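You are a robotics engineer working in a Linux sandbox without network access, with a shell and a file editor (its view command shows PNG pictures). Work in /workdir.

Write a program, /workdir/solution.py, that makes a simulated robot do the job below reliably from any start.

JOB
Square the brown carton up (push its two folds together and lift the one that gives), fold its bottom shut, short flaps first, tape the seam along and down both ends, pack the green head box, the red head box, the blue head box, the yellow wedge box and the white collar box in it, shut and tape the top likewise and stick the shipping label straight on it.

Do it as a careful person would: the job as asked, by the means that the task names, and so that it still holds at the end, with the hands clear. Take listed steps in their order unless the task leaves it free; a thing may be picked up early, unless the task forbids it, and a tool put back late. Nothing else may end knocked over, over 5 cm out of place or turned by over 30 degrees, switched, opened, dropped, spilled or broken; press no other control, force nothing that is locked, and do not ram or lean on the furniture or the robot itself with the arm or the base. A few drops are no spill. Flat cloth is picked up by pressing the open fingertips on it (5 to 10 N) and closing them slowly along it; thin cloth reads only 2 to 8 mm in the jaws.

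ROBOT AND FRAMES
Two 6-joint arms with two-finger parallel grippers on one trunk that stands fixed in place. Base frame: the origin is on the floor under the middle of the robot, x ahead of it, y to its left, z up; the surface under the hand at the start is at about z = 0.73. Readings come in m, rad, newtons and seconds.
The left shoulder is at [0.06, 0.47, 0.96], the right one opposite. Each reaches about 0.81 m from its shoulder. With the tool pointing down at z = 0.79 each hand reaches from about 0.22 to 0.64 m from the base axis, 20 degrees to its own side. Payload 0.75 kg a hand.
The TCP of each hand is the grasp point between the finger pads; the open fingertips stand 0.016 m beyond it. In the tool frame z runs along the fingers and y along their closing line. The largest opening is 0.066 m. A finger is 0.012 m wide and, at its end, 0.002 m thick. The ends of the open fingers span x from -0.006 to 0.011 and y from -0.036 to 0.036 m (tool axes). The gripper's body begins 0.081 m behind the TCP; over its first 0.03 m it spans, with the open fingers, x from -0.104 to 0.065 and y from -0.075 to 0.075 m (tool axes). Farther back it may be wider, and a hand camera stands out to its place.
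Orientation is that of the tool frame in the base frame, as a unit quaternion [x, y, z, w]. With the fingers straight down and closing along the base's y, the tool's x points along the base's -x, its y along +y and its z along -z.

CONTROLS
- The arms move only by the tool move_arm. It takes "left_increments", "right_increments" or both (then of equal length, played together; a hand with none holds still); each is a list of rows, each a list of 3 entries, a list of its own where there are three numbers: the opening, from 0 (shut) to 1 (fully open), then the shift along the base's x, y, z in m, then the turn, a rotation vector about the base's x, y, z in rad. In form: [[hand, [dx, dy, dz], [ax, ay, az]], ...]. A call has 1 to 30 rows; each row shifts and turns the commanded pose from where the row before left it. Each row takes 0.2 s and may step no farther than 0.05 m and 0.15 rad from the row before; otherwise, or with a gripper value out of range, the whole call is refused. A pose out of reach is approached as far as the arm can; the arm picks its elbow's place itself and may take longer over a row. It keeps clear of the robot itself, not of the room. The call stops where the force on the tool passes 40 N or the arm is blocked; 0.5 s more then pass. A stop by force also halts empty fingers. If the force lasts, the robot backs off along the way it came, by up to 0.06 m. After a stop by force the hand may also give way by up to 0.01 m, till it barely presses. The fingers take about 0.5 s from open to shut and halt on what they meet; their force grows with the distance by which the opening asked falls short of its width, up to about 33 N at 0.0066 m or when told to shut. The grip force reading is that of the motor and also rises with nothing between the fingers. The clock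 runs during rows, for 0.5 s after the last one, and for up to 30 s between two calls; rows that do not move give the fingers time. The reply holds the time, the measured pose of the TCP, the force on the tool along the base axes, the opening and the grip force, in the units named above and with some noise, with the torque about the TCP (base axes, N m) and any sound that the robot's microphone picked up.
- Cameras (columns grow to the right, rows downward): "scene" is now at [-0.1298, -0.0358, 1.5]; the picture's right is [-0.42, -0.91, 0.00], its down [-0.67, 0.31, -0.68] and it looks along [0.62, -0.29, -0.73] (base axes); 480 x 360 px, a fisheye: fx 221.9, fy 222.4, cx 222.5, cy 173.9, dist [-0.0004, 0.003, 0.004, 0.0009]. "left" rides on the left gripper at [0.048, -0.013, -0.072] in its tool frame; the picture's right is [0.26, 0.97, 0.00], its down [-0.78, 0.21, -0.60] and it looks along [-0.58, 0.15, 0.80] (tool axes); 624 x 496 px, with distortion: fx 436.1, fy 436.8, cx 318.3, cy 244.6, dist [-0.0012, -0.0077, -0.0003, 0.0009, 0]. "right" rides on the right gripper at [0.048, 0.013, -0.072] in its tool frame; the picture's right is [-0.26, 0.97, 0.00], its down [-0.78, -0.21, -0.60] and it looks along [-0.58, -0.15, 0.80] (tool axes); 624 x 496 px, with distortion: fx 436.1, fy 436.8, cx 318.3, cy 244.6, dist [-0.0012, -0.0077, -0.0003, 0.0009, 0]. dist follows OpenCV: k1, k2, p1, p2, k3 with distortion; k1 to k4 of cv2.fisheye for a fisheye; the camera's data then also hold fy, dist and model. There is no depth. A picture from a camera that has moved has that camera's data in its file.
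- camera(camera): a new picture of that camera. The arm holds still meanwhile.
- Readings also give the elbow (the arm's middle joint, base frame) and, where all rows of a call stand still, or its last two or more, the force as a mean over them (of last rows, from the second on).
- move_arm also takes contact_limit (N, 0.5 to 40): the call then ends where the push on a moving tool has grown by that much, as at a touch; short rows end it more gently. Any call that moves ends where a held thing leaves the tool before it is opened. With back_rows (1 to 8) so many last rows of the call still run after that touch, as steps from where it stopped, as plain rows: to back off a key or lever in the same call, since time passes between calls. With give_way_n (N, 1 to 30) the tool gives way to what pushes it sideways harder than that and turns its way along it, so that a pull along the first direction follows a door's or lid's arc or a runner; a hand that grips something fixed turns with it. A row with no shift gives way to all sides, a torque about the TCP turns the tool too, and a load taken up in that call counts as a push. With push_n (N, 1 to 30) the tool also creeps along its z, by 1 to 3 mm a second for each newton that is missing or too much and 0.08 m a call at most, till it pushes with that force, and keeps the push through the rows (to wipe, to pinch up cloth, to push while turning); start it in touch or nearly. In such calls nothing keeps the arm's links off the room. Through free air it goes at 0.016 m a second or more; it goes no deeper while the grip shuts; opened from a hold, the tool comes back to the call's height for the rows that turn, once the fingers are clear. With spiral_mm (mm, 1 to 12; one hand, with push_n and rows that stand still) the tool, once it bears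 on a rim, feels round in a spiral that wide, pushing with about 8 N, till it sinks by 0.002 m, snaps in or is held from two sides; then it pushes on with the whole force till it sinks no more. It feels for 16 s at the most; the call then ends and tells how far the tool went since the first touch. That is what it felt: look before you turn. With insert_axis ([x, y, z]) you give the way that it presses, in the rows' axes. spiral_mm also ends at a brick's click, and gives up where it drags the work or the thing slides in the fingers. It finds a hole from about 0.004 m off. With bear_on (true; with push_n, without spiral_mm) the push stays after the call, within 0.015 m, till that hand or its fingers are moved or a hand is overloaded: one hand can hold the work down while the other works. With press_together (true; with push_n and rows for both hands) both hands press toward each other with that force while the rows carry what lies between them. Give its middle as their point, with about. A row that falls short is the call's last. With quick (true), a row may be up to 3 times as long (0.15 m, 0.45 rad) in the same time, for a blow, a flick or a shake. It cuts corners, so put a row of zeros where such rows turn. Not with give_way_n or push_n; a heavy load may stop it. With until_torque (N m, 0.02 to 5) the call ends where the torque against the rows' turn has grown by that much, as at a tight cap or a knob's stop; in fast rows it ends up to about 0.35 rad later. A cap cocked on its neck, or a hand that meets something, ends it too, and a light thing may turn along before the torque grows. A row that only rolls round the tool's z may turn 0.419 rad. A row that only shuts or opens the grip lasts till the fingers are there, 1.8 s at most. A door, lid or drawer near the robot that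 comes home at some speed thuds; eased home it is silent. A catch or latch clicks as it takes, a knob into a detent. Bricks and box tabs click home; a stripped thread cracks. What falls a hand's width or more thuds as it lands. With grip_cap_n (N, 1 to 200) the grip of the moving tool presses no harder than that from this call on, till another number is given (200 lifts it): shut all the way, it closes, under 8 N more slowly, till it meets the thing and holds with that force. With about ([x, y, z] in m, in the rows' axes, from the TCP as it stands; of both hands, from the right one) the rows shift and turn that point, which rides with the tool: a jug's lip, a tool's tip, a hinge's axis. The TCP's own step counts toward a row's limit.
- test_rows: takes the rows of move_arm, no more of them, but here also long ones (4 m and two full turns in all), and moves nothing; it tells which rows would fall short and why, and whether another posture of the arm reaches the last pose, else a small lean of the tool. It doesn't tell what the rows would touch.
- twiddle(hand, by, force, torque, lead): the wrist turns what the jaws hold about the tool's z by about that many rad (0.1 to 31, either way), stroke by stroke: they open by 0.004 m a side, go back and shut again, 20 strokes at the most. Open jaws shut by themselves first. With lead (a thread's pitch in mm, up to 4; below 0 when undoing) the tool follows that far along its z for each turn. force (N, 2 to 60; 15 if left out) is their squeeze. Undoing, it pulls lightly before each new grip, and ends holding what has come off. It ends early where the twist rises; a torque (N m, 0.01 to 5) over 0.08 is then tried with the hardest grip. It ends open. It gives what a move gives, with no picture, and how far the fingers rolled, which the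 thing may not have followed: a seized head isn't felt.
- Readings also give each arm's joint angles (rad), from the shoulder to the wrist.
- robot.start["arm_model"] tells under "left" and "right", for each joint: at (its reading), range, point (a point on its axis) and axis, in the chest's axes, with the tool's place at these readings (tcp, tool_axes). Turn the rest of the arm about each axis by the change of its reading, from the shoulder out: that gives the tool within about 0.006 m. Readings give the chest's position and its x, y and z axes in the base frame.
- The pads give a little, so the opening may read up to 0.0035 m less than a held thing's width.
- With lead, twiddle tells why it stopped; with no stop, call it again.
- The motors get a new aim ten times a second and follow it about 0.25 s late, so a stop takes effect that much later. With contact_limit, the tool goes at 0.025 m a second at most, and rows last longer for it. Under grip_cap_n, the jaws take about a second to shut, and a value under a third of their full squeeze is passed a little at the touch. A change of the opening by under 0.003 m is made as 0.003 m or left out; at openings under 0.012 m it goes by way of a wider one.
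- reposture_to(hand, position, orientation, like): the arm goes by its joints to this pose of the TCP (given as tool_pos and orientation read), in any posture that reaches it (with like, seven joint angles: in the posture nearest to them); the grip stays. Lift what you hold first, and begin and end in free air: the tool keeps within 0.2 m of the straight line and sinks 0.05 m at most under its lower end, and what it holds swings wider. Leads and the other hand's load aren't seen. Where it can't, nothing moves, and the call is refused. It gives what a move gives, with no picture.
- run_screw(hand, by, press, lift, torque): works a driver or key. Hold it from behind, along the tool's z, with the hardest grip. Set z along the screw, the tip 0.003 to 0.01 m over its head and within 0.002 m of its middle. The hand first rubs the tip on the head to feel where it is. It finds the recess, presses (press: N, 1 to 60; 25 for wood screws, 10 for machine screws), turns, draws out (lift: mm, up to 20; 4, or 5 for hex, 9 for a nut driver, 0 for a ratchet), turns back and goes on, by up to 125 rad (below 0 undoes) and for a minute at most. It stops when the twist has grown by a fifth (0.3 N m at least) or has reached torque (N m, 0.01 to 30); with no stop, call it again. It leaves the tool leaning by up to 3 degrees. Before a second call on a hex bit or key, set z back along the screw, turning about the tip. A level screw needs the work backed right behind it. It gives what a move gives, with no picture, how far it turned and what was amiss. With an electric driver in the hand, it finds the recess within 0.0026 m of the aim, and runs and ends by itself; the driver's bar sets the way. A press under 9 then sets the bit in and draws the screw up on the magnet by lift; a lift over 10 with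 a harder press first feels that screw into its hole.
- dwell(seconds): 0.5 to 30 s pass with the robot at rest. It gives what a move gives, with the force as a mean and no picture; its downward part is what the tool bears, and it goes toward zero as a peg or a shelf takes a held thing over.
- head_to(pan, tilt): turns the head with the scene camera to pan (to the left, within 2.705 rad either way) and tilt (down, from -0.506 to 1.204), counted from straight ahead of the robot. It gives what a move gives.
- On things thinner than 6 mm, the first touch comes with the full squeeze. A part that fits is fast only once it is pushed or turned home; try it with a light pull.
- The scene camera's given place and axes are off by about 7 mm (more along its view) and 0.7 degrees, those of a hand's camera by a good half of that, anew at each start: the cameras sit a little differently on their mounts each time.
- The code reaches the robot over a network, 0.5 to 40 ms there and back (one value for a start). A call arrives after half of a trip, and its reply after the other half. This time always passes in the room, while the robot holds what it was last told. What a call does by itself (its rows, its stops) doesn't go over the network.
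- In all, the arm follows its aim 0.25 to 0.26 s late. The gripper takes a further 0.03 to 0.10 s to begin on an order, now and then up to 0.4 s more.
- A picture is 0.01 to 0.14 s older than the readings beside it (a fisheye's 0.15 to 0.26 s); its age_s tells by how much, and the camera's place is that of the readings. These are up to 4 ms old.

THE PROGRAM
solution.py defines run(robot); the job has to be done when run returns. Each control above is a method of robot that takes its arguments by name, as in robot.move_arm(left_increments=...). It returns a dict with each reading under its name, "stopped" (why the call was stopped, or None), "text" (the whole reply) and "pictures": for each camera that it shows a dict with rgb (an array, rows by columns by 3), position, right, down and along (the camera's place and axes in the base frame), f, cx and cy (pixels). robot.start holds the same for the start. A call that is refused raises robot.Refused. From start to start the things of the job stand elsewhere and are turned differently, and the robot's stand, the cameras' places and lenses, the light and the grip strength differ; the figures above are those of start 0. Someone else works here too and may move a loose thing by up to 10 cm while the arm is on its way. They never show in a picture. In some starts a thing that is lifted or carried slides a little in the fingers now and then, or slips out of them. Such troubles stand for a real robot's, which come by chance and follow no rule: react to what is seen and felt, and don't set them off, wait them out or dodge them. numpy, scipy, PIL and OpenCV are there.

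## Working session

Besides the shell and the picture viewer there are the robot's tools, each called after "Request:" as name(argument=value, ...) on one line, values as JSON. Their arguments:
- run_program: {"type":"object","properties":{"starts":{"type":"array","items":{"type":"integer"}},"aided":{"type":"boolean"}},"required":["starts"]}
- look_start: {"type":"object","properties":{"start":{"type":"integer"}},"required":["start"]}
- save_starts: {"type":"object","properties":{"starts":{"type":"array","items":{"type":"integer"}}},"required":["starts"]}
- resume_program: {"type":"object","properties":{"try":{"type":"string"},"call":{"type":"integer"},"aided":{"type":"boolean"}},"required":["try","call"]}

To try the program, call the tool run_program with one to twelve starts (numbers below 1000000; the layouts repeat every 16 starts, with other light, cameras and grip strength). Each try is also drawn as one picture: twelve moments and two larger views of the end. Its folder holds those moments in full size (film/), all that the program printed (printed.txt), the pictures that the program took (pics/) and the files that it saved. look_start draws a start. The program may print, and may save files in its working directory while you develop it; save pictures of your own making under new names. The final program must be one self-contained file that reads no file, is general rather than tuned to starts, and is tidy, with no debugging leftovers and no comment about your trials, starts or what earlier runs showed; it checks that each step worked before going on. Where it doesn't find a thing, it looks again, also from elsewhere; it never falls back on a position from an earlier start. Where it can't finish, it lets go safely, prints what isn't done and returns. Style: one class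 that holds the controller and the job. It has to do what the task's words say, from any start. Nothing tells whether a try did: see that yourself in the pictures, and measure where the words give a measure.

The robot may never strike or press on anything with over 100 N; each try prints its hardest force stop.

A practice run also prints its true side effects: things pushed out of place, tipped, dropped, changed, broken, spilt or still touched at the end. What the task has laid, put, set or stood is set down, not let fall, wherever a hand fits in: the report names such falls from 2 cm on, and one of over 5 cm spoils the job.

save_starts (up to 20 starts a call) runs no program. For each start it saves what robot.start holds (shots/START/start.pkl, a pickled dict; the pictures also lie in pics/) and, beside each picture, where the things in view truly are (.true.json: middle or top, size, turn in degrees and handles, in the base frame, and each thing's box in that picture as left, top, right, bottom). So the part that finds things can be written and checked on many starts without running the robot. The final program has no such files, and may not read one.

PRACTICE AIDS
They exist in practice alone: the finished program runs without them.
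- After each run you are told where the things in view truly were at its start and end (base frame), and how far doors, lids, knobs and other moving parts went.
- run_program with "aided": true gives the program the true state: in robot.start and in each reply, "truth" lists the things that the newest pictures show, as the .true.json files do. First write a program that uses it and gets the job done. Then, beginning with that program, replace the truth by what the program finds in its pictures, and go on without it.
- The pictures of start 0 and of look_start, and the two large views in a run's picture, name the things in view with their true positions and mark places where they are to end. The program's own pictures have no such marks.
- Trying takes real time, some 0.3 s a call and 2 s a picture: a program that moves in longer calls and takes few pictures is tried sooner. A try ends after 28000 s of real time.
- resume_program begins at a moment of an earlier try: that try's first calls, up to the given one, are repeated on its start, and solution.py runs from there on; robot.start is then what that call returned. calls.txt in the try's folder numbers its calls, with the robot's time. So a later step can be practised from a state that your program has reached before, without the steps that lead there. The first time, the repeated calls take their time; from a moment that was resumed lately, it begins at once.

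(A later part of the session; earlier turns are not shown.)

```bash
cd /workdir; cat src/40_ctrl.py src/50_see.py
```

```text
class CartonPacker:
    """Controls both arms and does the job."""

    def __init__(self, robot):
        self.robot, self.reply = robot, robot.start
        self.offsets = {hand: np.zeros(6) for hand in HANDS}
        self.mounts = {camera: np.zeros(6) for camera in (*HANDS, 'scene')}
        self.mats = {}
        self.grip = dict.fromkeys(HANDS, 1.)
        self.held = dict.fromkeys(HANDS)  # a thing's name and how it is gripped
        self.load = {hand: np.zeros((0, 4)) for hand in HANDS}  # balls round what is held, in tool axes
        self.weight = {hand: (TIP, 0.) for hand in HANDS}
        self.contact = dict.fromkeys(HANDS, TIP)
        self.push = {hand: np.zeros(3) for hand in HANDS}
        self.trim = {hand: np.zeros(6) for hand in HANDS}
        self.drift = {hand: np.zeros(6) for hand in HANDS}  # the way each joint turned last, from -1 to 1
        self.sent = {hand: self.reading(hand) for hand in HANDS}
        self.goal = {hand: self.tool(hand) for hand in HANDS}
        self.unsure = set(HANDS)  # hands whose commanded pose is not exactly known
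        self.sounds = ''
        self.in_hand = GUN_HELD  # the gun in the right tool's axes
        self.gun_home = None
        self.seat = None  # of the label on the carton, once it lies there
        self.places = {}  # of the things that lie on the table
        self.packed = []
        self.headroom = .09  # kept above the table on the way
        self.lying, self.corner, self.upper, self.lower = True, 2., np.zeros(4), np.zeros(4)  # of the carton

    # Readings.

    def reading(self, hand):
        return pose(self.reply[hand + '_tool_pos'], Rotation.from_quat(self.reply[hand + '_orientation']).as_matrix())

    def joints(self, hand):
        return np.delete(np.array(self.reply[hand + '_joint angles']), 2)

    def width(self, hand):
        return self.reply[hand + '_width']

    def torques(self, hand, q):
        """What the joints bear from the push and from the weight that is held."""
        tool, points, axes = chain(hand, q)
        middle, weight = self.weight[hand]
        loads = ((self.contact[hand], self.push[hand]), (middle, UP * weight))
        return sum((np.cross(apply(tool, point) - points, force) * axes).sum(1) for point, force in loads)

    def error(self, hand, q):
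        """How far each joint truly is from its reading."""
        return self.offsets[hand] + LINK_GIVE * (gravity(hand, q) - self.torques(hand, q))

    def tool(self, hand):
        q = self.joints(hand)
        return forward(hand, q + self.error(hand, q)) @ inverse(forward(hand, q)) @ self.reading(hand)

    def order(self, hand, q):
        """The joint angles to ask for so that the joints truly come to q."""
        weight = gravity(hand, q)
        friction = (STICTION + LOADED_STICTION * np.abs(weight)) * self.drift[hand]
        return q - self.error(hand, q) + SERVO_GIVE * self.torques(hand, q) - DROOP * weight + friction

    def note_turn(self, hand, turn):
        self.drift[hand] = np.clip(self.drift[hand] + turn / .004, -1, 1)

    def posture(self, hand, frame, near=None):
        near = self.joints(hand) if near is None else near
        q = solve(hand, frame, near)
        return near if q is None else q

    def miss(self, hand):
        return difference(self.tool(hand), self.goal[hand])

    def balls(self, hand):
        return np.vstack([hand_balls(max(self.width(hand), self.grip[hand] * JAW)), self.load[hand]])

    # Motion.

    def play(self, rows, **options):
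        """Sends one call of rows per hand; returns why it ended early, if it did."""
        before = {hand: self.reading(hand) for hand in rows}
        self.reply = self.robot.move_arm(**{hand + '_increments': r for hand, r in rows.items()}, **options)
        self.sounds += self.reply.get('heard', '') + ' '
        why = self.reply['stopped'] or next((key for key in self.reply if 'out of reach' in key), None)
        if why or 'push_n' in options:
            self.unsure |= set(rows)
        for hand in rows if why else ():
            if "row's line" in why:
                whole = np.sum([np.r_[shift, turn] for _, shift, turn in rows[hand]], axis=0)
                share = whole[:3] @ (self.reading(hand) - before[hand])[:3, 3] / (whole[:3] @ whole[:3])
                self.sent[hand] = moved(self.sent[hand], whole * (share - 1))
            else:
                self.sent[hand] = self.reading(hand)
            self.push[hand], self.trim[hand], self.goal[hand] = np.zeros(3), np.zeros(6), self.tool(hand)
        return why

    def row(self, hand, target):
        step = difference(self.sent[hand], target)
        step[:3] *= min(1, .0499 / (np.linalg.norm(step[:3]) + 1e-9))
        step[3:] *= min(1, .149 / (np.linalg.norm(step[3:]) + 1e-9))
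        self.sent[hand] = moved(self.sent[hand], step)
        return [self.grip[hand], step[:3].tolist(), step[3:].tolist()]

    def move(self, paths, speed=.15, turn=.5, push=None, wait=0, **options):
        """Moves hands together along straight lines through a pose or as many poses each.

        push gives the force with which each hand is to bear on its contact, at the end or at each pose.
        """
        paths = {hand: [self.goal[hand], *np.reshape(path, (-1, 4, 4))] for hand, path in paths.items()}
        count = len(next(iter(paths.values()))) - 1
        forces = {hand: np.vstack([self.push[hand], np.broadcast_to((push or {}).get(hand, 0.), (count, 3))])
                  for hand in paths}
        costs = np.full(count, 1e-6)
        for hand, path in paths.items():
            steps = np.array([difference(a, b) for a, b in zip(path, path[1:])])
            costs = np.max([costs, np.linalg.norm(steps[:, :3], axis=1) / (.2 * speed),
                            np.linalg.norm(steps[:, 3:], axis=1) / (.2 * turn),
                            np.linalg.norm(np.diff(forces[hand], axis=0), axis=1) / 3], axis=0)
        total = np.r_[0, np.cumsum(costs)]
        shares = np.interp(np.linspace(0, total[-1], math.ceil(total[-1]) + 1)[1:], total, np.arange(count + 1))
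        shares = np.r_[shares, [count] * wait]
        for first in range(0, len(shares), 30):
            rows = {hand: [] for hand in paths}
            for hand, path in paths.items():
                q = self.posture(hand, self.goal[hand])
                for share in shares[first:first + 30]:
                    k = min(int(share), count - 1)
                    goal = self.goal[hand] = blend(path[k], path[k + 1], share - k)
                    self.push[hand] = forces[hand][k] + (share - k) * (forces[hand][k + 1] - forces[hand][k])
                    q, before = self.posture(hand, goal, q), q
                    self.note_turn(hand, q - before)
                    target = forward(hand, self.order(hand, q)) @ inverse(forward(hand, q)) @ goal
                    rows[hand].append(self.row(hand, moved(target, self.trim[hand])))
            why = self.play(rows, **options)
            if why:
                return why
        return None

    def glide(self, paths, **options):
        """A move that has to run to its end."""
        why = self.move(paths, **options)
        require(not why, f'a move was cut short ({why})')

    def settle(self, *hands, within=.002, tries=3):
        """Makes up for what the joints' friction leaves of a move."""
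        for _ in range(tries):
            off = [hand for hand in hands if np.linalg.norm(self.miss(hand)[:3]) > within]
            if not off:
                return
            for hand in off:
                self.note_turn(hand, self.posture(hand, self.goal[hand]) - self.posture(hand, self.tool(hand)))
                self.trim[hand] = self.trim[hand] + .75 * self.miss(hand)
            self.glide({hand: self.goal[hand] for hand in off}, push=dict(self.push))

    def touch(self, hand, expected, way=-UP, doubt=.007, force=4):
        """Moves slowly on till the hand meets something near a pose; returns by how much it went beyond that pose."""
        for _ in range(3):
            met = self.move({hand: shifted(expected, way * (doubt + .012))}, speed=.02, contact_limit=force)
            beyond = way @ (self.tool(hand) - expected)[:3, 3]
            if not met or beyond > -doubt:
                break
        return np.clip(beyond, -doubt, doubt)

    def jaws(self, hand, opening, rows=4, **options):
        self.grip[hand] = min(opening / JAW, 1.)
        return self.move({hand: self.goal[hand]}, push=dict(self.push), wait=rows, **options)

    def gap_function(self, hand, obstacles):
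        """The distance of that arm, by its joint angles, from the obstacles and the other arm."""
        other, balls = OTHER[hand], self.balls(hand)
        others, sizes = arm_balls(other, self.joints(other) + self.offsets[other], self.balls(other))

        def gap(q):
            points, radii = arm_balls(hand, q, balls)
            between = np.linalg.norm(points[:, None] - others, axis=2) - radii[:, None] - sizes
            return min((distances(points, obstacles) - radii).min(), between.min() - .01)
        return gap

    def ease(self, hand, poses, obstacles=(), opening=0., bend=1, room=0.):
        """How well a hand can pass through poses; below 0 it is short of reach or of room."""
        q, worst = solve(hand, poses[0], bend=bend), 1.
        for frame in poses:
            q = None if q is None else solve(hand, frame, q)
            if q is None:
                return -1.
            worst = min(worst, margin(q) - .08, q[4] * bend - .25)
            if obstacles and worst > 0:
                worst = min(worst, 30 * (clearance(hand, q, opening, obstacles) - room))
        return worst

    def go(self, hand, goal, room=.025, speed=.22, bend=1):
        """Takes a hand to a pose by its joints, round everything that is known."""
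        end = solve(hand, goal, bend=bend)
        require(margin(end) > 0, f'the {hand} hand cannot reach {goal[:3, 3].round(2)}')
        self.push[hand], self.trim[hand] = np.zeros(3), np.zeros(6)
        begin = self.posture(hand, self.sent[hand])
        if hand in self.unsure:
            self.reposture(hand, begin)
        obstacles = [*self.obstacles(), region((-1, -2, 0), (2, 2, TABLE + self.headroom))]
        way = plan(2 * begin - self.order(hand, begin), end, self.gap_function(hand, obstacles), room)
        require(way, f'there is no free way for the {hand} hand')
        self.note_turn(hand, way[-1] - way[-2])
        way = [begin] + [self.order(hand, q) for q in way[1:]]
        rows = []
        for a, b in zip(way, way[1:]):
            if a[4] * b[4] < 0:  # a straight wrist is crossed by its pitch alone
                straight, side = a + (b - a) * a[4] / (a[4] - b[4]), np.eye(6)[4] * np.sign(a[4]) * .15
                self.send(hand, rows + self.joint_rows(hand, a, straight + side, speed))
                rows, a = [], straight - side
                self.reposture(hand, a)
            rows += self.joint_rows(hand, a, b, speed)
        self.goal[hand] = goal
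        self.send(hand, rows)

    def reposture(self, hand, q):
        frame = self.sent[hand] = forward(hand, q)
        self.unsure.discard(hand)
        self.reply = self.robot.reposture_to(hand=hand, position=frame[:3, 3].tolist(), like=np.insert(q, 2, 0).tolist(),
                                             orientation=Rotation.from_matrix(frame[:3, :3]).as_quat().tolist())

    def joint_rows(self, hand, a, b, speed):
        frames = [forward(hand, q) for q in np.linspace(a, b, 21)]
        steps = np.array([difference(p, q) for p, q in zip(frames, frames[1:])]) * 20
        count = max(np.abs(b - a).max() / .2, np.linalg.norm(steps[:, :3], axis=1).max() / (.2 * speed),
                    np.linalg.norm(steps[:, 3:], axis=1).max() / .13)
        return [self.row(hand, forward(hand, q)) for q in np.linspace(a, b, int(count) + 2)[1:]]

    def send(self, hand, rows):
        for first in range(0, len(rows), 30):
            why = self.play({hand: rows[first:first + 30]})
            require(not why, f'the {hand} hand was stopped on its way ({why})')

    # Seeing.

    def look(self, camera):
        picture = self.robot.camera(camera=camera)['pictures'][camera]
        zoom = 2 if camera == 'scene' else 1
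        view = {'camera': camera, 'model': picture['model'], 'dist': picture['dist'],
                'rgb': cv2.resize(picture['rgb'].astype(np.float32), None, fx=zoom, fy=zoom),
                'focal': np.array([picture['f'], picture['fy']]) * zoom,
                'middle': (np.array([picture['cx'], picture['cy']]) + .5) * zoom - .5,
                'read': pose(picture['position'], np.column_stack([picture[k] for k in ('right', 'down', 'along')]))}
        if camera != 'scene':
            q = self.joints(camera)
            view['read'] = inverse(forward(camera, q)) @ view['read']
            view['joints'] = q + self.error(camera, q) - self.offsets[camera]
        view['pose'] = camera_pose(view, self.offsets.get(camera), self.mounts[camera])
        if camera in self.mats:
            self.classify(view)
        return view

    def classify(self, view):
        """Adds the colours to a view, and the pixels in which the robot itself may be in the way."""
        camera = view['camera']
        view['colours'] = colour_maps(view, self.mats[camera])
        blind = np.zeros(view['rgb'].shape[:2], np.uint8)
        for hand in HANDS:
            points, radii = arm_balls(hand, self.joints(hand) + self.offsets[hand], hand_balls(self.width(hand)))
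            depths = (points - view['pose'][:3, 3]) @ view['pose'][:3, 2]
            for pixel, depth, radius in zip(project(view, view['pose'], points), depths, radii):
                if hand != camera and depth > .05 and np.abs(pixel).max() < 3000:
                    cv2.circle(blind, pixel.astype(int).tolist(), int(view['focal'][0] * (radius + .015) / depth), 1, -1)
        dark, plain = (np.uint8(view['colours'][name] > .5) for name in ('dark', 'plain'))
        if camera == 'scene':
            blind |= cv2.dilate(paint(view, contours(view, view['pose'], [PLINTH], .1)), disc(6))
            blind &= cv2.dilate(cv2.morphologyEx(dark | plain, cv2.MORPH_OPEN, disc(2)), disc(3))
        else:
            blind = cv2.dilate(cv2.morphologyEx(dark, cv2.MORPH_OPEN, disc(6)), disc(2))
        view['blind'] = blind.astype(np.float32)

    def peer(self, hand, point, distance=.25):
        """Takes a hand's camera to where it looks at a point as steeply as it can; returns that view."""
        toward = bearing(point - SHOULDER[hand])
        poses = [eye_at(hand, point, distance, aim(toward + turn, tilt)) for tilt in (-5, 10, 25) for turn in (0, 30, -30)]
        self.grip[hand] = 1.
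        self.go(hand, max(poses, key=lambda frame: min(self.ease(hand, [frame], self.obstacles(), JAW), .15)))
        return self.look(hand)

    def carton_pose(self, place, corner):
        """The carton's middle; its x runs along the long walls to the left."""
        if self.lying:
            return lying_pose(place, corner)
        return flat(place, TABLE + HEIGHT / 2 + (FLAP if self.lower[0] < 45 else .002))

    def rim(self):
        return shifted(self.carton_pose(self.places['carton'], self.corner), UP * HEIGHT / 2)

    def layers(self, name, place):
        """How a thing looks that lies at a place."""
        if name == 'carton':
            parts = carton_parts(self.corner, self.upper, self.lower)
            return [('brown', placed(self.carton_pose(place, self.corner), parts))]
        if name == 'gun':
            return gun_layers(flat(place, TABLE + GUN_HEIGHT))
        return feeder_layers(place) if name == 'label' else box_layers(name, place)

    def outline(self, name, place):
        frame = flat(place)
        parts = [part for _, parts in self.layers(name, place) for part in placed(inverse(frame), parts)]
        return bounds(frame, parts + [GUN_HEAD] * (name == 'gun'))

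    def obstacles(self, *ignored):
        return FURNITURE + [self.outline(name, place) for name, place in self.places.items() if name not in ignored]

    def spot(self, view, name):
        """Seeks a thing all over the table in one view; returns its place or None."""
        colour, height, inner, outer, middle, headings = SIGNS[name]

        def model(place):
            return self.layers(name, place)

        found = []
        for blob in blobs(view, colour, TABLE + height, inner, outer, 5):
            trials = [np.r_[blob - rz(h)[:2, :2] @ middle, h] for h in headings]
            place = search([view], model, max(trials, key=lambda p: match(view, model(p))), (inner / 2, inner / 2, 15), 3)
            place = fit([view], model, place, (.01, .01, 10))[0]
            found.append((match(view, model(place)), place))
        score, place = max(found, key=lambda item: item[0], default=(0, None))
        return place if score > .5 else None

    def refind(self, view, name):
        """Corrects a thing's place by one view; tells whether the thing was seen."""
        def model(place):
            return self.layers(name, place)

        place = search([view], model, self.places[name], (.012, .012, 9), 3)
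        place = fit([view], model, place, (.01, .01, 10))[0]
        score = match(view, model(place))
        if score < .9 and (other := self.spot(view, name)) is not None and match(view, model(other)) > score + .03:
            place, score = other, match(view, model(other))
        if score > .55:
            self.places[name] = place
        return score > .55

    def seek(self, name):
        """Looks for a thing with the head, then with each hand, till it is found."""
        for hand, point in [(None, None), ('scene', None), *LOOKOUTS]:
            if hand == 'scene':
                self.park()
            elif hand:
                self.grip[hand] = 1.
                self.go(hand, eye_at(hand, [*point, TABLE], .4, aim(0)))
            view = self.look(hand or 'scene')
            if name in self.places:
                if self.refind(view, name):
                    return
            elif (place := self.spot(view, name)) is not None:
                self.places[name] = place
                return
        raise RuntimeError(f'the {TITLES[name]} is not to be seen')

    def see_carton(self, doubt=.015, corner=2., flaps=(0, 0, 0, 0), cameras=('scene',)):
        """Measures the carton's place, corner and upper flaps, given how far each may be from what is expected."""
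        def model(x):
            return [('brown', placed(self.carton_pose(x[:3], x[3]), carton_parts(x[3], x[4:], self.lower)))]

        views = [self.look(camera) for camera in cameras]
        for view in views if self.packed else ():
            hide(view, placed(self.carton_pose(self.places['carton'], self.corner), [CONTENTS]))
        spread = np.r_[doubt, doubt, doubt * 400, corner, flaps]
        x = search(views, model, np.r_[self.places['carton'], self.corner, self.upper], spread, 3)
        x = fit(views, model, x, spread + 1e-3)[0]
        self.places['carton'], self.corner, self.upper = x[:3], x[3], x[4:]
        return match(views[0], model(x))

    def check_carton(self, failure):
        """Measures the carton where it should be, and if it is not there, all round."""
        if self.see_carton() < .8:
            self.park()
            require(self.see_carton(doubt=.06, corner=8) > .75 or self.see_carton() > .75, failure)

    def calibrate(self, views):
        """Fits the joints' offsets, the cameras' mounts and the things' places to the views, all at once."""
        names = [name for name in ('carton', *BOXES) if name in self.places]
        cameras = [*HANDS, 'scene']
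        mount = [.004] * 3 + [.007] * 3
        spread = np.r_[np.tile(np.radians([1, 1, 1, 3, 2, 3]), 2), mount, mount, [.007] * 3 + [.012] * 3,
                       np.tile([.0008] * 3 + [.003] * 3, len(views)), np.tile([.03, .03, 15], len(names))]
        start = np.r_[np.zeros(30 + 6 * len(views)), np.concatenate([self.places[name] for name in names])]

        def places(x):
            return dict(zip(names, x[-3 * len(names):].reshape(-1, 3)))

        def model(x):
            return [layer for name, place in places(x).items() for layer in self.layers(name, place)]

        def poses(x):
            rows = x[:30 + 6 * len(views)].reshape(-1, 6)
            return [nudged(camera_pose(view, rows[cameras.index(view['camera'])], rows[2 + cameras.index(view['camera'])]),
                           own * (view['camera'] != 'scene')) for view, own in zip(views, rows[5:])]

        x, _, counts = fit(views, model, start, spread, (70, 50, 30, 18, 10, 6, 4, 3), poses)
        self.offsets = dict(zip(HANDS, x[:12].reshape(2, 6)))
        self.mounts = dict(zip(cameras, x[12:30].reshape(3, 6)))
        self.places.update(places(x))
        for view, camera in zip(views, poses(x)):
            view['pose'] = camera
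        for hand in HANDS:
            self.goal[hand] = self.tool(hand)
        return counts
```

```bash
cd /workdir; cat src/60_boxes.py src/70_square.py
```

```text
    # Finding everything.

    def park(self, *hands):
        for hand in hands or HANDS:
            if np.linalg.norm(difference(self.goal[hand], PARKED[hand])) > .02:
                self.go(hand, PARKED[hand])

    def survey(self):
        """Finds the things, and learns from them how the arms and the cameras truly stand."""
        self.park()
        self.reply = self.robot.head_to(**HEAD)
        taken = [(self.look('scene'), self.reply)]
        for hand, (middle, directions) in SURVEY.items():
            for direction in directions:
                self.go(hand, eye_at(hand, [*middle, TABLE], .36, aim(*direction)))
                taken.append((self.look(hand), self.reply))
            self.park(hand)
        views, latest = [view for view, _ in taken], self.reply
        for camera in (*HANDS, 'scene'):
            self.mats[camera] = mat_colour([view for view in views if view['camera'] == camera])
        for view, self.reply in taken:
            self.classify(view)
        self.reply = latest
        for name in ('carton', *BOXES):
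            place = next((place for view in views if (place := self.spot(view, name)) is not None), None)
            if place is not None:
                self.places[name] = place
        require('carton' in self.places, 'the carton is not to be seen')
        require(np.median(self.calibrate(views)) > 60, 'the cameras do not agree on where the things are')
        self.headroom = .04
        view = self.look('scene')
        for name in TITLES:
            if name in self.places and self.refind(view, name):
                continue
            self.places[name] = self.spot(view, name)
            if self.places[name] is None:
                del self.places[name]
                self.seek(name)

    # The small boxes. A grip is the tool's pose in the axes of a box, from the middle of its underside.

    @staticmethod
    def approach(hand, place, grip, lean=0):
        """The poses from which a hand looks at a box, comes down on it and grips it."""
        grasp = flat(place) @ pose(UP * (.015 + .0003 * abs(lean)), rx(lean)) @ pose(-UP * .015) @ grip
        return [eye_at(hand, apply(flat(place), UP * .015), .2, grasp[:3, :3]), shifted(grasp, UP * .045), grasp]

    def grips(self, name, place, obstacles, shapes, least=0.):
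        """The ways to take a box by its long sides, the best first; a shape is a tilt, a lean, a shift and a height."""
        found = []
        for hand, toward, (tilt, lean, shift, height) in product(HANDS, (0, 180), shapes):
            grip = turned(rz(toward)) @ pose((shift, 0, height), aim(0, tilt))
            ease = self.ease(hand, self.approach(hand, place, grip, lean), obstacles, BOXES[name][1] + .022)
            if ease > least:
                flaws = abs(tilt - PACKING_TILT) / 500 + abs(lean) / 70 + abs(shift) * 4 + .15 * (hand == 'right')
                found.append((flaws - min(ease, .2), hand, grip, lean))
        return [way[1:] for way in sorted(found, key=lambda way: way[0])]

    def packing_grips(self, name, place, least=0.):
        shapes = [(PACKING_TILT, 0, 0, GRIP_HEIGHTS[name])]
        return self.grips(name, place, [*self.obstacles(name, 'carton'), OPEN_CARTON], shapes, least)

    def pick(self, name, choose):
        """Takes a box up from the table by the first of the ways that choose(place) gives; returns the hand or None."""
        length, width, height = BOXES[name]
        for _ in range(6):
            expected = self.places[name]
            way = next(iter(choose(expected)), None)
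            if way is None:
                return None
            hand, grip, lean = way
            self.park(OTHER[hand])
            self.grip[hand] = 1.
            self.go(hand, self.approach(hand, expected, grip, lean)[0])
            if not self.refind(self.look(hand), name):
                self.seek(name)
                continue
            place = self.places[name]
            place[2] = expected[2] + wrap(place[2] - expected[2], 180)
            if np.linalg.norm(place[:2] - expected[:2]) > .015 or abs(place[2] - expected[2]) > 12:
                continue
            _, above, grasp = self.approach(hand, place, grip, lean)
            self.grip[hand] = min((width + .024) / JAW, 1.)
            self.glide({hand: above})
            self.settle(hand, tries=2)
            if not self.move({hand: grasp}, speed=.08):
                self.settle(hand, tries=3)
                self.jaws(hand, 0)
                if abs(self.width(hand) - width) < .006:
                    self.held[hand] = name, grip, self.places.pop(name)
                    self.weight[hand] = (apply(inverse(grip), UP * height / 2), BOX_WEIGHTS[name])
                    self.load[hand] = np.array([[*apply(inverse(grip), (x, 0, height / 2)), .025]
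                                                for x in (.015 - length / 2, 0, length / 2 - .015)])
                    self.glide({hand: shifted(grasp, UP * .055)}, speed=.1)
                    return hand
                self.jaws(hand, width + .024)
            self.glide({hand: above})
        raise RuntimeError(f'the {TITLES[name]} could not be picked up')

    def let_go(self, hand, opening):
        self.held[hand], self.weight[hand], self.load[hand] = None, (TIP, 0.), np.zeros((0, 4))
        self.jaws(hand, opening)

    def in_the_way(self, name):
        length, width, _ = BOXES[name]
        edge = [(x * length, y * width, 0) for x in (-.5, 0, .5) for y in (-.5, .5)]
        return distances(apply(flat(self.places[name]), edge), WORK_AREA).min() < 0

    def free_places(self, name, place):
        """The places where a box would be clear of everything, the nearest first."""
        length, width, _ = BOXES[name]
        spares = np.mgrid[.23:.6:.025, -.44:.49:.025, -180:180:30].reshape(3, -1).T
        along = np.column_stack([np.cos(np.radians(spares[:, 2])), np.sin(np.radians(spares[:, 2])), 0 * spares[:, 2]])
        spines = [spares * [1, 1, 0] + UP * (TABLE + .005) + along * (length - width) * k for k in (-.5, 0, .5)]
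        spares = spares[np.all([(distances(points, self.obstacles(name)) > .055) & (distances(points, WORK_AREA) > .035)
                                for points in spines], axis=0)]
        return spares[np.argsort(np.hypot(*(spares - place)[:, :2].T) + np.abs(wrap(spares[:, 2] - place[2])) / 3000)]

    def spare_place(self, name, spares, hand, grip):
        """The first of the places where a hand can set a box down so that it can be packed from there."""
        others = self.obstacles(name)
        for spare in spares[np.linalg.norm(spares[:, :2] - SHOULDER[hand][:2], axis=1) < .7]:
            if (self.ease(hand, self.approach(hand, spare, grip), others, BOXES[name][1] + .022) > .1
                    and self.packing_grips(name, spare, .1)):
                return spare
        return None

    def ways_aside(self, name, place):
        spares = self.free_places(name, place)
        shapes = product((20, 0, 30, 40, 50, -15, -30), (0, -10, 10, -20, 20), (0, -.018), [.026])
        ways = self.grips(name, place, self.obstacles(name, 'carton'), shapes)[:20]
        return (way for way in ways if self.spare_place(name, spares, *way[:2]) is not None)

    def review(self):
        """Looks whether the boxes still lie where they did."""
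        view = self.look('scene')
        for name in BOXES:
            if name in self.places:
                self.refind(view, name)

    def set_down(self, hand):
        """Sets the box in a hand on a free place, or else back where it came from."""
        name, grip, place = self.held[hand]
        self.review()
        spare = self.spare_place(name, self.free_places(name, place), hand, grip)
        spare = place if spare is None else spare
        down = flat(spare) @ grip
        self.go(hand, shifted(down, UP * .055), room=.012)
        self.glide({hand: shifted(down, UP * .012)}, speed=.1)
        self.settle(hand, within=.004, tries=1)
        self.glide({hand: shifted(down, -UP * .002)}, speed=.04)
        self.let_go(hand, BOXES[name][1] + .024)
        self.places[name] = spare
        self.glide({hand: shifted(down, UP * .06)})

    def set_aside(self, name):
        """Moves a box to a better place; tells whether there was a way to."""
        hand = self.pick(name, lambda place: self.ways_aside(name, place))
        if hand:
            self.set_down(hand)
        return bool(hand)

    def free_up(self, name):
        """Moves a box to a better place, or else the nearest box that can be moved."""
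        lying = [other for other in BOXES if other in self.places]
        lying.sort(key=lambda other: np.linalg.norm((self.places[other] - self.places[name])[:2]))
        return any(self.set_aside(other) for other in lying[:3])

    def clear_work_area(self):
        for _ in range(4):
            for name in sorted(BOXES, key=lambda name: -self.places[name][1]):
                if self.in_the_way(name):
                    self.free_up(name)
            self.park()
            self.review()
            if not any(map(self.in_the_way, BOXES)):
                return
        raise RuntimeError('the work area could not be cleared')

    # Squaring the carton.

    @staticmethod
    def dragging(hand, point, start, end):
        """The path of a fingertip that stays on one point of the flat carton."""
        path = []
        for share in np.linspace(0, 1, 5):
            spot = apply(flat(start + share * (end - start)), point)
            reach = (spot - SHOULDER[hand])[:2]
            tilt = np.interp(np.linalg.norm(reach), (.3, .55), (-10, 11))
            path.append(tip_at(spot, aim(bearing(reach), tilt, bearing(reach))))
        return path

    def drag(self, points, start, end):
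        paths = {hand: self.dragging(hand, point, start, end) for hand, point in points.items()}
        for hand in paths:
            self.grip[hand] = 0.
            self.go(hand, shifted(paths[hand][0], UP * .06), room=.02)
        self.glide({hand: path[0] for hand, path in paths.items()}, speed=.06)
        if not self.move({hand: self.goal[hand] for hand in paths}, wait=8, push_n=11):
            self.move({hand: path[1:] for hand, path in paths.items()}, speed=.04, push_n=11)
        REP('dragged')
        self.glide({hand: shifted(self.goal[hand], UP * .07) for hand in paths}, speed=.1)
        self.places['carton'] = end

    def pulls(self, start):
        """Pulls of the right hand on the flat carton's left end, each with its cost and where the carton trails to."""
        ring = [(x, y, .005) for x in np.linspace(-.26, .11, 14) for y in (-.124, .124)]
        ring += [(x, y, .005) for x in (-.26, .11) for y in np.linspace(-.1, .1, 8)]
        others = self.obstacles('carton')
        for side, way, length in product((-.1, 0, .1), range(45, 181, 15), (.04, .08, .12)):
            point, step = np.array([.09, side, .011]), rz(way) @ X * length
            heading = start[2] + 1300 * abs(side) * np.cross(rz(start[2]) @ unit(point + X * .075), step)[2]
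            end = np.r_[(apply(flat(start), point) + step - rz(heading) @ point)[:2], heading]
            swept = np.vstack([apply(flat(start + share * (end - start)), ring) for share in (.25, .5, .75, 1)])
            room = min(distances(swept, others[1:]).min(), swept[:, 0].min() - .135, .015)
            if self.ease('right', self.dragging('right', point, start, end), others) > 0:
                yield np.linalg.norm((end - SQUARING) * (1, 1, .004)) - 10 * room, point, end

    def lay_out_carton(self):
        """Drags the flat carton to where both hands can square it."""
        for _ in range(8):
            self.seek('carton')
            place = self.places['carton']
            place[2] = 90 + wrap(place[2] - 90)
            if np.linalg.norm((place - SQUARING) / (.012, .015, 4)) < 1.2:
                return
            if self.ease('left', self.dragging('left', DRAG_POINTS['left'], place, SQUARING)) > .05:
                self.drag(DRAG_POINTS, place, SQUARING)
            else:
                _, point, end = min(self.pulls(place), key=lambda pull: pull[0])
                self.drag({'right': point}, place, end)
                self.park('right')
        raise RuntimeError('the flat carton could not be laid out')

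    def backstop(self, tilt, out=0., lift=0., force=0):
        """The left fingertip on the table before the left fold, aimed into the carton so as to bear a force."""
        point = (LENGTH / 2 + .004 + out - .00075 * force, .00055 * force, lift + .0001 * force)
        return flat(self.places['carton']) @ tip_at(point, aim(180, tilt, -90))

    def set_backstop(self, tilt):
        """Returns the table's height as the left fingertip feels it."""
        self.grip['left'] = 0.
        self.go('left', self.backstop(tilt, .02, .06))
        self.glide({'left': self.backstop(tilt, .012, .014)}, speed=.1)
        floor = -self.touch('left', self.backstop(tilt, .012)) - .003
        self.glide({'left': self.backstop(tilt, .012, floor)})
        return floor

    def push_folds(self):
        """Pushes the flat carton's folds together and lifts the right one as it gives."""
        base = flat(self.places['carton'])

        def finger(corner, lift, out=0.):
            point = (-LENGTH / 2 - WIDTH * cos(corner) - .004 - out, 0, WIDTH * (sin(corner) - sin(2)) + lift)
            return base @ tip_at(point, aim(0, np.interp(corner, (10, 32), (17, 25)), 90))

        floor = self.set_backstop(31)
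        self.grip['right'] = 0.
        self.go('right', finger(2, .06, .012))
        self.glide({'right': finger(2, .014, .01)}, speed=.1)
        level = .004 - self.touch('right', finger(2, 0, .01))
        self.glide({'right': finger(2, level, .01)})
        self.settle('right', within=.0015, tries=2)
        REP('ready')
        for corner, force in PUSHES:
            if self.move({'left': self.backstop(31 if corner < 48 else 48, 0, floor, min(force, 28)),
                          'right': finger(corner, level - .00008 * corner)},
                         speed=.04, turn=.3, push={'right': base[:3, 0] * force}):
                break
            REP(corner)
        else:
            self.glide({'right': [finger(corner, level) for corner in (70, 55, 40)]}, speed=.06)
        self.glide({'left': [self.backstop(48, .02, .01), self.backstop(48, .06, .07)],
                    'right': [shifted(self.goal['right'], step - base[:3, 0] * .05) for step in (0, UP * .08)]}, speed=.08)
        self.corner = 30.

    def overbend(self):
        """Bends the half-open carton well past square, so that it springs back to square."""
        base = flat(self.places['carton'])
        along = base[:3, 0]

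        def fork(corner, lift=0., out=0.):
            """One finger behind the right fold, and the other's tip on the upper wall."""
            x = JAW - out - LENGTH / 2 - WIDTH * cos(corner) - BOARD * sin(corner)
            return base @ tip_at((x, 0, 2 * BOARD + WIDTH * sin(corner) + lift), aim(0, 13, 90), TIP + Y * JAW / 2)

        floor = self.set_backstop(48)
        self.grip['right'], self.contact['right'] = 1., TIP - Y * JAW / 2 - UP * .01
        self.go('right', fork(self.corner, .05, .02))
        self.glide({'right': fork(self.corner, .003, .018)}, speed=.08)
        self.settle('right', within=.003, tries=1)
        for corner in (self.corner, *np.linspace(self.corner, 95, 5)[1:]):
            self.glide({'left': self.backstop(48, 0, floor, 8), 'right': fork(corner, .002)},
                       speed=.05, push={'right': along * 8})
            REP(round(corner))
        self.glide({'right': fork(97)}, speed=.04, push={'right': along * 4 - UP * 10})
        self.glide({'left': [self.backstop(48, .05, .01), self.backstop(48, .12, .1)]})
        REP('left gone')
        self.move({'right': [fork(corner) for corner in range(100, 136, 5)]}, speed=.05,
                  push={'right': along * 3 - UP * 8})
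        REP('135')
        self.move({'right': fork(137)}, push={'right': along * 9 - UP * 21}, wait=5)
        REP('max')
        self.glide({'right': [fork(corner, .002) for corner in range(135, 89, -5)] + [fork(90, .05, .01)]}, speed=.06)
        self.contact['right'], self.corner = TIP, 84.
        self.glide({'right': fork(90, .07, .14)})

    def square(self):
        for _ in range(6):
            if self.corner < 12:
                self.corner = 2.
                self.lay_out_carton()
                MARK('laid')
                self.push_folds()
            else:
                self.overbend()
            self.see_carton(doubt=.008, corner=30)
            MARK('opened')
            if abs(self.corner - 90) < 12:
                return
        raise RuntimeError('the carton could not be squared')
```

```bash
cd /workdir; cat src/75_flaps.py src/80_tape.py
```

```text
    # Moving the squared carton.

    def carry(self, to, turn=0, roll=30, depth=.068):
        """Takes the carton between two fingertips, turns it about the line between them and sets it down."""
        place = self.places['carton']
        start = pose(self.rim()[:3, 3] - UP * depth, rz(place[2]))
        corners = apply(inverse(start) @ self.carton_pose(place, self.corner),
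                        np.vstack(carton_parts(self.corner, self.upper, self.lower)))

        def finger(hand, frame, angle, out=0.):
            s = SIDE[hand]
            return frame @ tip_at(X * s * (LENGTH / 2 + .0045 + out), aim(90 + 90 * s - yaw[hand], 82, -s * (roll + angle)))

        def hands(frame, angle, out=0.):
            return {hand: finger(hand, frame, angle, out) for hand in HANDS}

        def squeeze(frame):
            return {hand: frame[:3, 0] * -10 * s for hand, s in SIDE.items()}

        yaw = dict.fromkeys(HANDS, 0)
        while yaw['left'] < 9 and clearance('left', solve('left', finger('left', start, 0, .03)), 0, FURNITURE) < .012:
            yaw['left'] += 1.5
        print('#yaw', yaw)
        paths, pushes = {hand: [] for hand in HANDS}, {hand: [] for hand in HANDS}
        for share in np.linspace(0, 1, 19):
            lowest = (corners @ rx(turn * share)[2]).min()
            end = flat(place + share * (to - place), TABLE - lowest + (.025 if share < 1 else -.004))
            for hand in HANDS:
                paths[hand].append(hands(end, turn * share)[hand])
                pushes[hand].append(squeeze(end)[hand])
        for hand, beside in hands(shifted(start, UP * .02), 0, .03).items():
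            self.grip[hand] = 0.
            bend = max((1, -1), key=lambda bend: min(self.ease(hand, [beside, *paths[hand]], bend=bend), .12))
            self.go(hand, beside, bend=bend)
        self.glide(hands(start, 0, .008), speed=.1)
        self.settle(*HANDS)
        self.glide(hands(start, 0), speed=.03, push=squeeze(start), wait=1)
        REP('squeezed')
        self.glide(paths, speed=.08, turn=.4, push=pushes)
        REP('down')
        self.glide(hands(end, turn, .03), speed=.05)
        self.glide(hands(shifted(end, UP * .06), turn, .04))
        self.places['carton'], self.lying = to.copy(), False
        if turn:
            self.corner, self.upper, self.lower = 180 - self.corner, self.lower[[2, 1, 0, 3]], self.upper[[2, 1, 0, 3]]
        self.check_carton('the carton did not come to stand')

    def nudge(self, to):
        """Pushes the upright carton to the right by its left end wall."""
        place = self.places['carton']
        shift = to - place

        def behind(place, out=0.):
            return flat(place) @ tip_at((LENGTH / 2 + out, 0, .05), aim(180, 60 if hand == 'left' else 22))

        swerve = np.clip(wrap(bearing(shift) - (place[2] + to[2]) / 2, 180), -4, 4)
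        track = [place]
        for share in np.linspace(0, 1, 11)[1:]:
            heading = place[2] + shift[2] * share + 6 * swerve * share * (1 - share)
            step = rz((heading + track[-1][2]) / 2)[:2, 0] * np.hypot(*shift[:2]) / 10
            track.append(np.r_[track[-1][:2] - step, heading])
        for hand in HANDS:
            if self.ease(hand, [behind(place) for place in track]) > .05:
                break
        self.park(OTHER[hand])
        self.grip[hand] = 1.
        self.go(hand, behind(place, .03))
        self.settle(hand, within=.003, tries=2)
        self.glide({hand: [behind(place) for place in track]}, speed=.05, push={hand: flat(to)[:3, 0] * -5})
        self.settle(hand, within=.004, tries=1)
        self.glide({hand: behind(track[-1], .03)}, speed=.1)
        self.places['carton'] = track[-1]
        self.check_carton('the carton is not where it was pushed')

    # The flaps. The left hand works on the left short flap and the near long one, the right hand on the others.

    def short_flap(self, hand, angle):
        """The pose of a fingertip on the outside of a short flap, and its force."""
        s, rim = SIDE[hand], self.rim()
        point = (s * (LENGTH / 2 + .002 - .03 * sin(angle) + .004 * cos(angle)), .022,
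                 .03 * cos(angle) + .003 * sin(angle) - .004)
        force = rim[:3, :3] @ (-s * cos(angle), 0, -sin(angle)) * max(angle, 0) / 15
        return rim @ tip_at(point, aim(90 + 90 * s, np.interp(angle, (0, 90, 130), (35, 20, 0)), -90 * s)), force

    def long_flap(self, hand, angle):
        """The same for a long flap; while that is steep, its edge meets the side of the finger."""
        s, rim = SIDE[hand], self.rim()
        point = (-s * np.interp(angle, (20, 50), (.035, 0)),
                 s * (WIDTH / 2 - .045 * sin(angle) + .006 * cos(angle) + .00045 * max(0, 30 - angle)),
                 .045 * cos(angle) + .004 * sin(angle))
        force = rim[:3, :3] @ (0, -s * cos(angle), -sin(angle)) * np.interp(angle, (-15, 20, 80, 90), (0, 3.5, 7, 14))
        toward = 180 if hand == 'left' else np.interp(angle, (50, 85), (0, 18))  # leaves the near flap room to swing
        return rim @ tip_at(point, aim(toward, np.interp(angle, (-60, 10), (32, 45)))), force

    def inside_flap(self, hand, angle):
        """The same for a fingertip that bends a long flap outward by an angle."""
        s, rim = SIDE[hand], self.rim()
        point = (0, s * (WIDTH / 2 + .002 + .047 * sin(angle) - .006 * cos(angle)), .047 * cos(angle) + .003 * sin(angle))
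        force = rim[:3, :3] @ (0, s * cos(angle), -sin(angle)) * max(angle + 12, 0) / 12
        return rim @ tip_at(point, aim(90 + 90 * s, 32)), force

    def reach_flaps(self, finger, angles):
        for hand, angle in angles.items():
            self.grip[hand] = 0.
            self.go(hand, shifted(finger(hand, angle)[0], UP * .06), room=.015)
        self.glide({hand: finger(hand, angle)[0] for hand, angle in angles.items()}, speed=.1)
        self.settle(*angles, within=.003, tries=2)

    def bend(self, finger, angles, settle=True):
        """Takes fingertips through lists of flap angles."""
        steps = {hand: [finger(hand, angle) for angle in course] for hand, course in angles.items()}
        self.glide({hand: [frame for frame, _ in course] for hand, course in steps.items()}, speed=.06,
                   push={hand: [force for _, force in course] for hand, course in steps.items()})
        if settle:
            self.settle(*angles, within=.005, tries=2)
        REP(str({h: round(a[-1]) for h, a in angles.items()}))

    def lift_off(self, *hands):
        self.glide({hand: shifted(self.goal[hand], UP * .06) for hand in hands}, speed=.1)

    def rest(self, seconds):
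        self.reply = self.robot.dwell(seconds=seconds)

    def start_long_flaps(self, *hands):
        self.lift_off(*hands)
        self.see_carton(doubt=.008)
        outside = {hand: min(self.upper[1 + SIDE[hand]] - 15, 20) for hand in hands}
        self.reach_flaps(self.long_flap, outside)
        self.bend(self.long_flap, {hand: np.linspace(angle, 20, 5) for hand, angle in outside.items()})

    def shut_flaps(self):
        """Creases the short flaps so far that they stay down, then the long ones over them.

        In the packed carton the left short flap has no room for that, and is held till a long flap lies over it.
        The empty carton is light, so the near long flap props it while the far one is folded.
        """
        free = HANDS
        if self.upper[0] < 30:
            free = ['right'] if self.packed else HANDS
            self.reach_flaps(self.short_flap, dict.fromkeys(HANDS, -20))
            for course in (0, 15, 30, 45), (60, 75, 90, 100):
                self.bend(self.short_flap, dict.fromkeys(HANDS, course))
            self.bend(self.short_flap, dict.fromkeys(free, range(110, 151, 10)))
            self.rest(20)
            self.bend(self.short_flap, dict.fromkeys(free, range(140, 79, -15)), settle=False)
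            self.upper[[1, 3]] = 92
        self.start_long_flaps(*free)
        for hand in 'right', 'left':
            if hand not in free:
                self.start_long_flaps(hand)
            for course in (35, 50), (60, 75):
                self.bend(self.long_flap, {hand: course})
            self.bend(self.long_flap, {hand: [90]}, settle=False)
            self.upper[1 + SIDE[hand]] = 53
        self.rest(10)
        self.bend(self.long_flap, dict.fromkeys(HANDS, (70, 45)), settle=False)
        self.glide({hand: [shifted(self.goal[hand], UP * .05 + self.rim()[:3, 0] * s * out) for out in (0, .1)]
                    for hand, s in SIDE.items()}, speed=.1)
        self.check_carton('the flaps do not stay folded')

    def splay(self):
        """Bends the long flaps outward, out of the way of the hand that packs."""
        self.reach_flaps(self.inside_flap, dict.fromkeys(HANDS, -18))
        for course in (0, 15), (25, 35), (45, 56):
            self.bend(self.inside_flap, dict.fromkeys(HANDS, course))
        self.rest(12)
        self.bend(self.inside_flap, dict.fromkeys(HANDS, (40, 20, 5)), settle=False)
        self.lift_off(*HANDS)
        self.upper[[0, 2]] = -34
        self.park()
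        self.see_carton(doubt=.012)

    # Taping. The gun hangs nose down from the right hand and goes from right to left.

    def hold_gun(self, in_hand):
        self.in_hand, self.contact['right'] = in_hand, apply(in_hand, ROLLER)
        self.load['right'] = np.column_stack([apply(in_hand, GUN_BALLS[:, :3]), GUN_BALLS[:, 3]])
        self.weight['right'] = (apply(in_hand, (.1, .01, 0)), 5.)

    @staticmethod
    def gun_arc(place):
        """The tool's poses as the gun, with its nose on the table, swings in the fingers till it leans on the hand."""
        gun = flat(place, TABLE + GUN_HEIGHT)
        nose, axes = apply(gun, (.24, 0, -GUN_HEIGHT)), (gun @ GUN_GRIP)[:3, :3]
        arm = apply(gun, GUN_GRIP[:3, 3]) - nose
        return [pose(nose + rotation(gun[:3, 1] * a) @ arm, axes) for a in np.linspace(0, math.radians(GUN_SWING + 4), 6)]

    def gun_place(self, place):
        """The place, turned a little about the grip if the wrist cannot turn that far."""
        trials = [np.r_[place[:2] + ((rz(place[2]) - rz(place[2] + turn)) @ GUN_GRIP[:3, 3])[:2], place[2] + turn]
                  for turn in (0, 4, -4, 8, -8, 12)]
        return max(trials, key=lambda trial: min(self.ease('right', self.gun_arc(trial)), .06))

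    def take_gun(self):
        for _ in range(6):
            expected = self.places['gun']
            self.grip['right'] = 1.
            self.go('right', eye_at('right', apply(flat(expected), (.09, 0, GUN_HEIGHT)), .24, aim(expected[2])))
            if not self.refind(self.look('right'), 'gun'):
                self.seek('gun')
            if np.linalg.norm((self.places['gun'] - expected) / (.02, .02, 12)) > 1:
                continue
            grasp, *arc = self.gun_arc(self.gun_place(self.places['gun']))
            self.grip['right'] = .7
            self.go('right', shifted(grasp, UP * .07))
            self.settle('right', tries=2)
            if not self.move({'right': grasp}, speed=.08):
                self.settle('right', tries=3)
                self.jaws('right', 0, rows=6, grip_cap_n=16)
                if .017 < self.width('right') < .028:
                    self.held['right'] = 'gun', self.places.pop('gun')
                    self.gun_home = self.held['right'][1] if self.gun_home is None else self.gun_home
                    self.hold_gun(GUN_HELD)
                    REP('gripped')
                    self.glide({'right': arc}, speed=.05)
                    self.jaws('right', 0, grip_cap_n=200)
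                    REP('swung')
                    self.glide({'right': shifted(arc[-1], UP * .03)})
                    return
                self.jaws('right', .045, grip_cap_n=200)
            self.glide({'right': shifted(grasp, UP * .07)})
        raise RuntimeError('the tape gun could not be picked up')

    def lay_gun(self):
        """Lays the gun back where it was found; while the carton is yet to be turned over, out of its way."""
        place = self.gun_place(self.gun_home if self.packed else GUN_REST)
        arc = self.gun_arc(place)[::-1]
        self.go('right', shifted(arc[0], UP * .03), room=.015)
        self.settle('right', within=.004, tries=1)
        self.glide({'right': arc}, speed=.06)
        REP('laid')
        self.contact['right'] = TIP
        self.let_go('right', .05)
        self.places['gun'] = place
        self.glide({'right': shifted(arc[-1], UP * .07)})

    def see_gun(self):
        """Measures how the gun sits in the hand."""
        def in_hand(x):
            return nudged(self.in_hand @ pose(GUN_GRIP[:3, 3]), x) @ pose(-GUN_GRIP[:3, 3])

        def model(x):
            return gun_layers(tool @ in_hand(x))

        views, tool = [self.look('scene'), self.look('left')], self.tool('right')
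        for view in views:
            hide(view, self.layers('carton', self.places['carton'])[0][1])
        x = search(views, model, np.zeros(6), (.015, 0, 0, 0, .12, .09), 3)
        self.hold_gun(in_hand(fit(views, model, x, (.01, .002, .003, .01, .06, .05))[0]))

    def roller(self, x, z, lean=0):
        """The tool's pose that has the roller on the seam's line; the gun's nose leans along the way."""
        axes = ry(-lean) @ np.column_stack([-UP, -X, Y])
        return self.rim() @ tip_at((x, -.004, z), axes, ROLLER) @ inverse(self.in_hand)

    def roll(self, *stops, push=0 * UP, speed=.04, wait=0):
        """Takes the roller through stops; tells whether tape was heard to come off the roll."""
        before = self.sounds.count('rip')
        self.glide({'right': [self.roller(*stop) for stop in stops]}, speed=speed, push={'right': push}, wait=wait)
        REP(f'{stops[-1]} {np.linalg.norm(push):.0f}')
        return self.sounds.count('rip') > before

    def dab(self, stop, way, forces=(9, 12, 13)):
        """Presses the roller on, harder each time, till the tape takes."""
        return any(self.roll(stop, push=way * force, speed=.03, wait=3) for force in forces)

    def tape(self):
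        """Lays a strip up the right end, along the seam and down the left end; tells whether it took everywhere."""
        rim = self.rim()
        along = rim[:3, 0]

        def both_flaps(z, x=.07):
            return rim @ tip_at((x, 0, z), aim(180, 45))

        def far_flap(z):
            return rim @ tip_at((.084, -.048, z), aim(139, 59))

        self.grip['left'] = 1.
        self.go('right', self.roller(-.155, .045, -8))
        self.go('left', both_flaps(.09))
        self.see_gun()
        self.glide({'left': both_flaps(.07)})
        self.settle('left', tries=2)
        self.glide({'left': both_flaps(.004)}, speed=.04, push={'left': -UP * 16})
        require(self.miss('left')[2] > -.016, 'the flaps cannot be pressed shut')
        self.roll((-.146, .02, -8), (-.144, -.045, -8), speed=.08)
        self.settle('right')
        self.sounds = ''
        took = [any(self.dab((-.126, z, -6), along) for z in (-.039, -.033))]
        took.append(any([self.dab((-.126, z, -6), along) for z in (-.022, -.008)]))
        self.roll((-.127, .008, -5), push=along * 4, speed=.03)
        self.roll((-.12, .026, -3), (-.084, .026, 2))
        self.settle('right')
        took.append(self.dab((-.084, .016, 2), -UP))
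        took.append(self.roll((-.06, .016, 6), (-.01, .016, 6), push=-UP * 8))
        self.glide({'left': both_flaps(.03)}, speed=.04)
        self.grip['left'] = 0.
        self.glide({'left': [both_flaps(.04, .1), far_flap(.035)]})
        self.settle('left', tries=2)
        self.glide({'left': far_flap(.004)}, speed=.04, push={'left': -UP * 18})
        took.append(self.roll((.07, .016, 6), (.108, .016, 0), push=-UP * 8))
        self.roll((.122, .021, -18), (.133, .01, -38), (.136, -.006, -57))
        down = []
        for z in -.006, -.017, -.029:
            self.roll((.135, z, -57))
            self.settle('right', within=.003, tries=2)
            down.append(self.dab((.127, z, -57), -along, (8, 11)))
            self.roll((.135, z, -57))
        took.append(sum(down) > 1)
        print('#took', took, down, 'snap' in self.sounds)
        self.roll((.15, -.042, -45), (.15, .04, -20), (.12, .13, -10), speed=.05)
        self.glide({'left': far_flap(.06)})
        self.upper[:] = 90
        return all(took)
```

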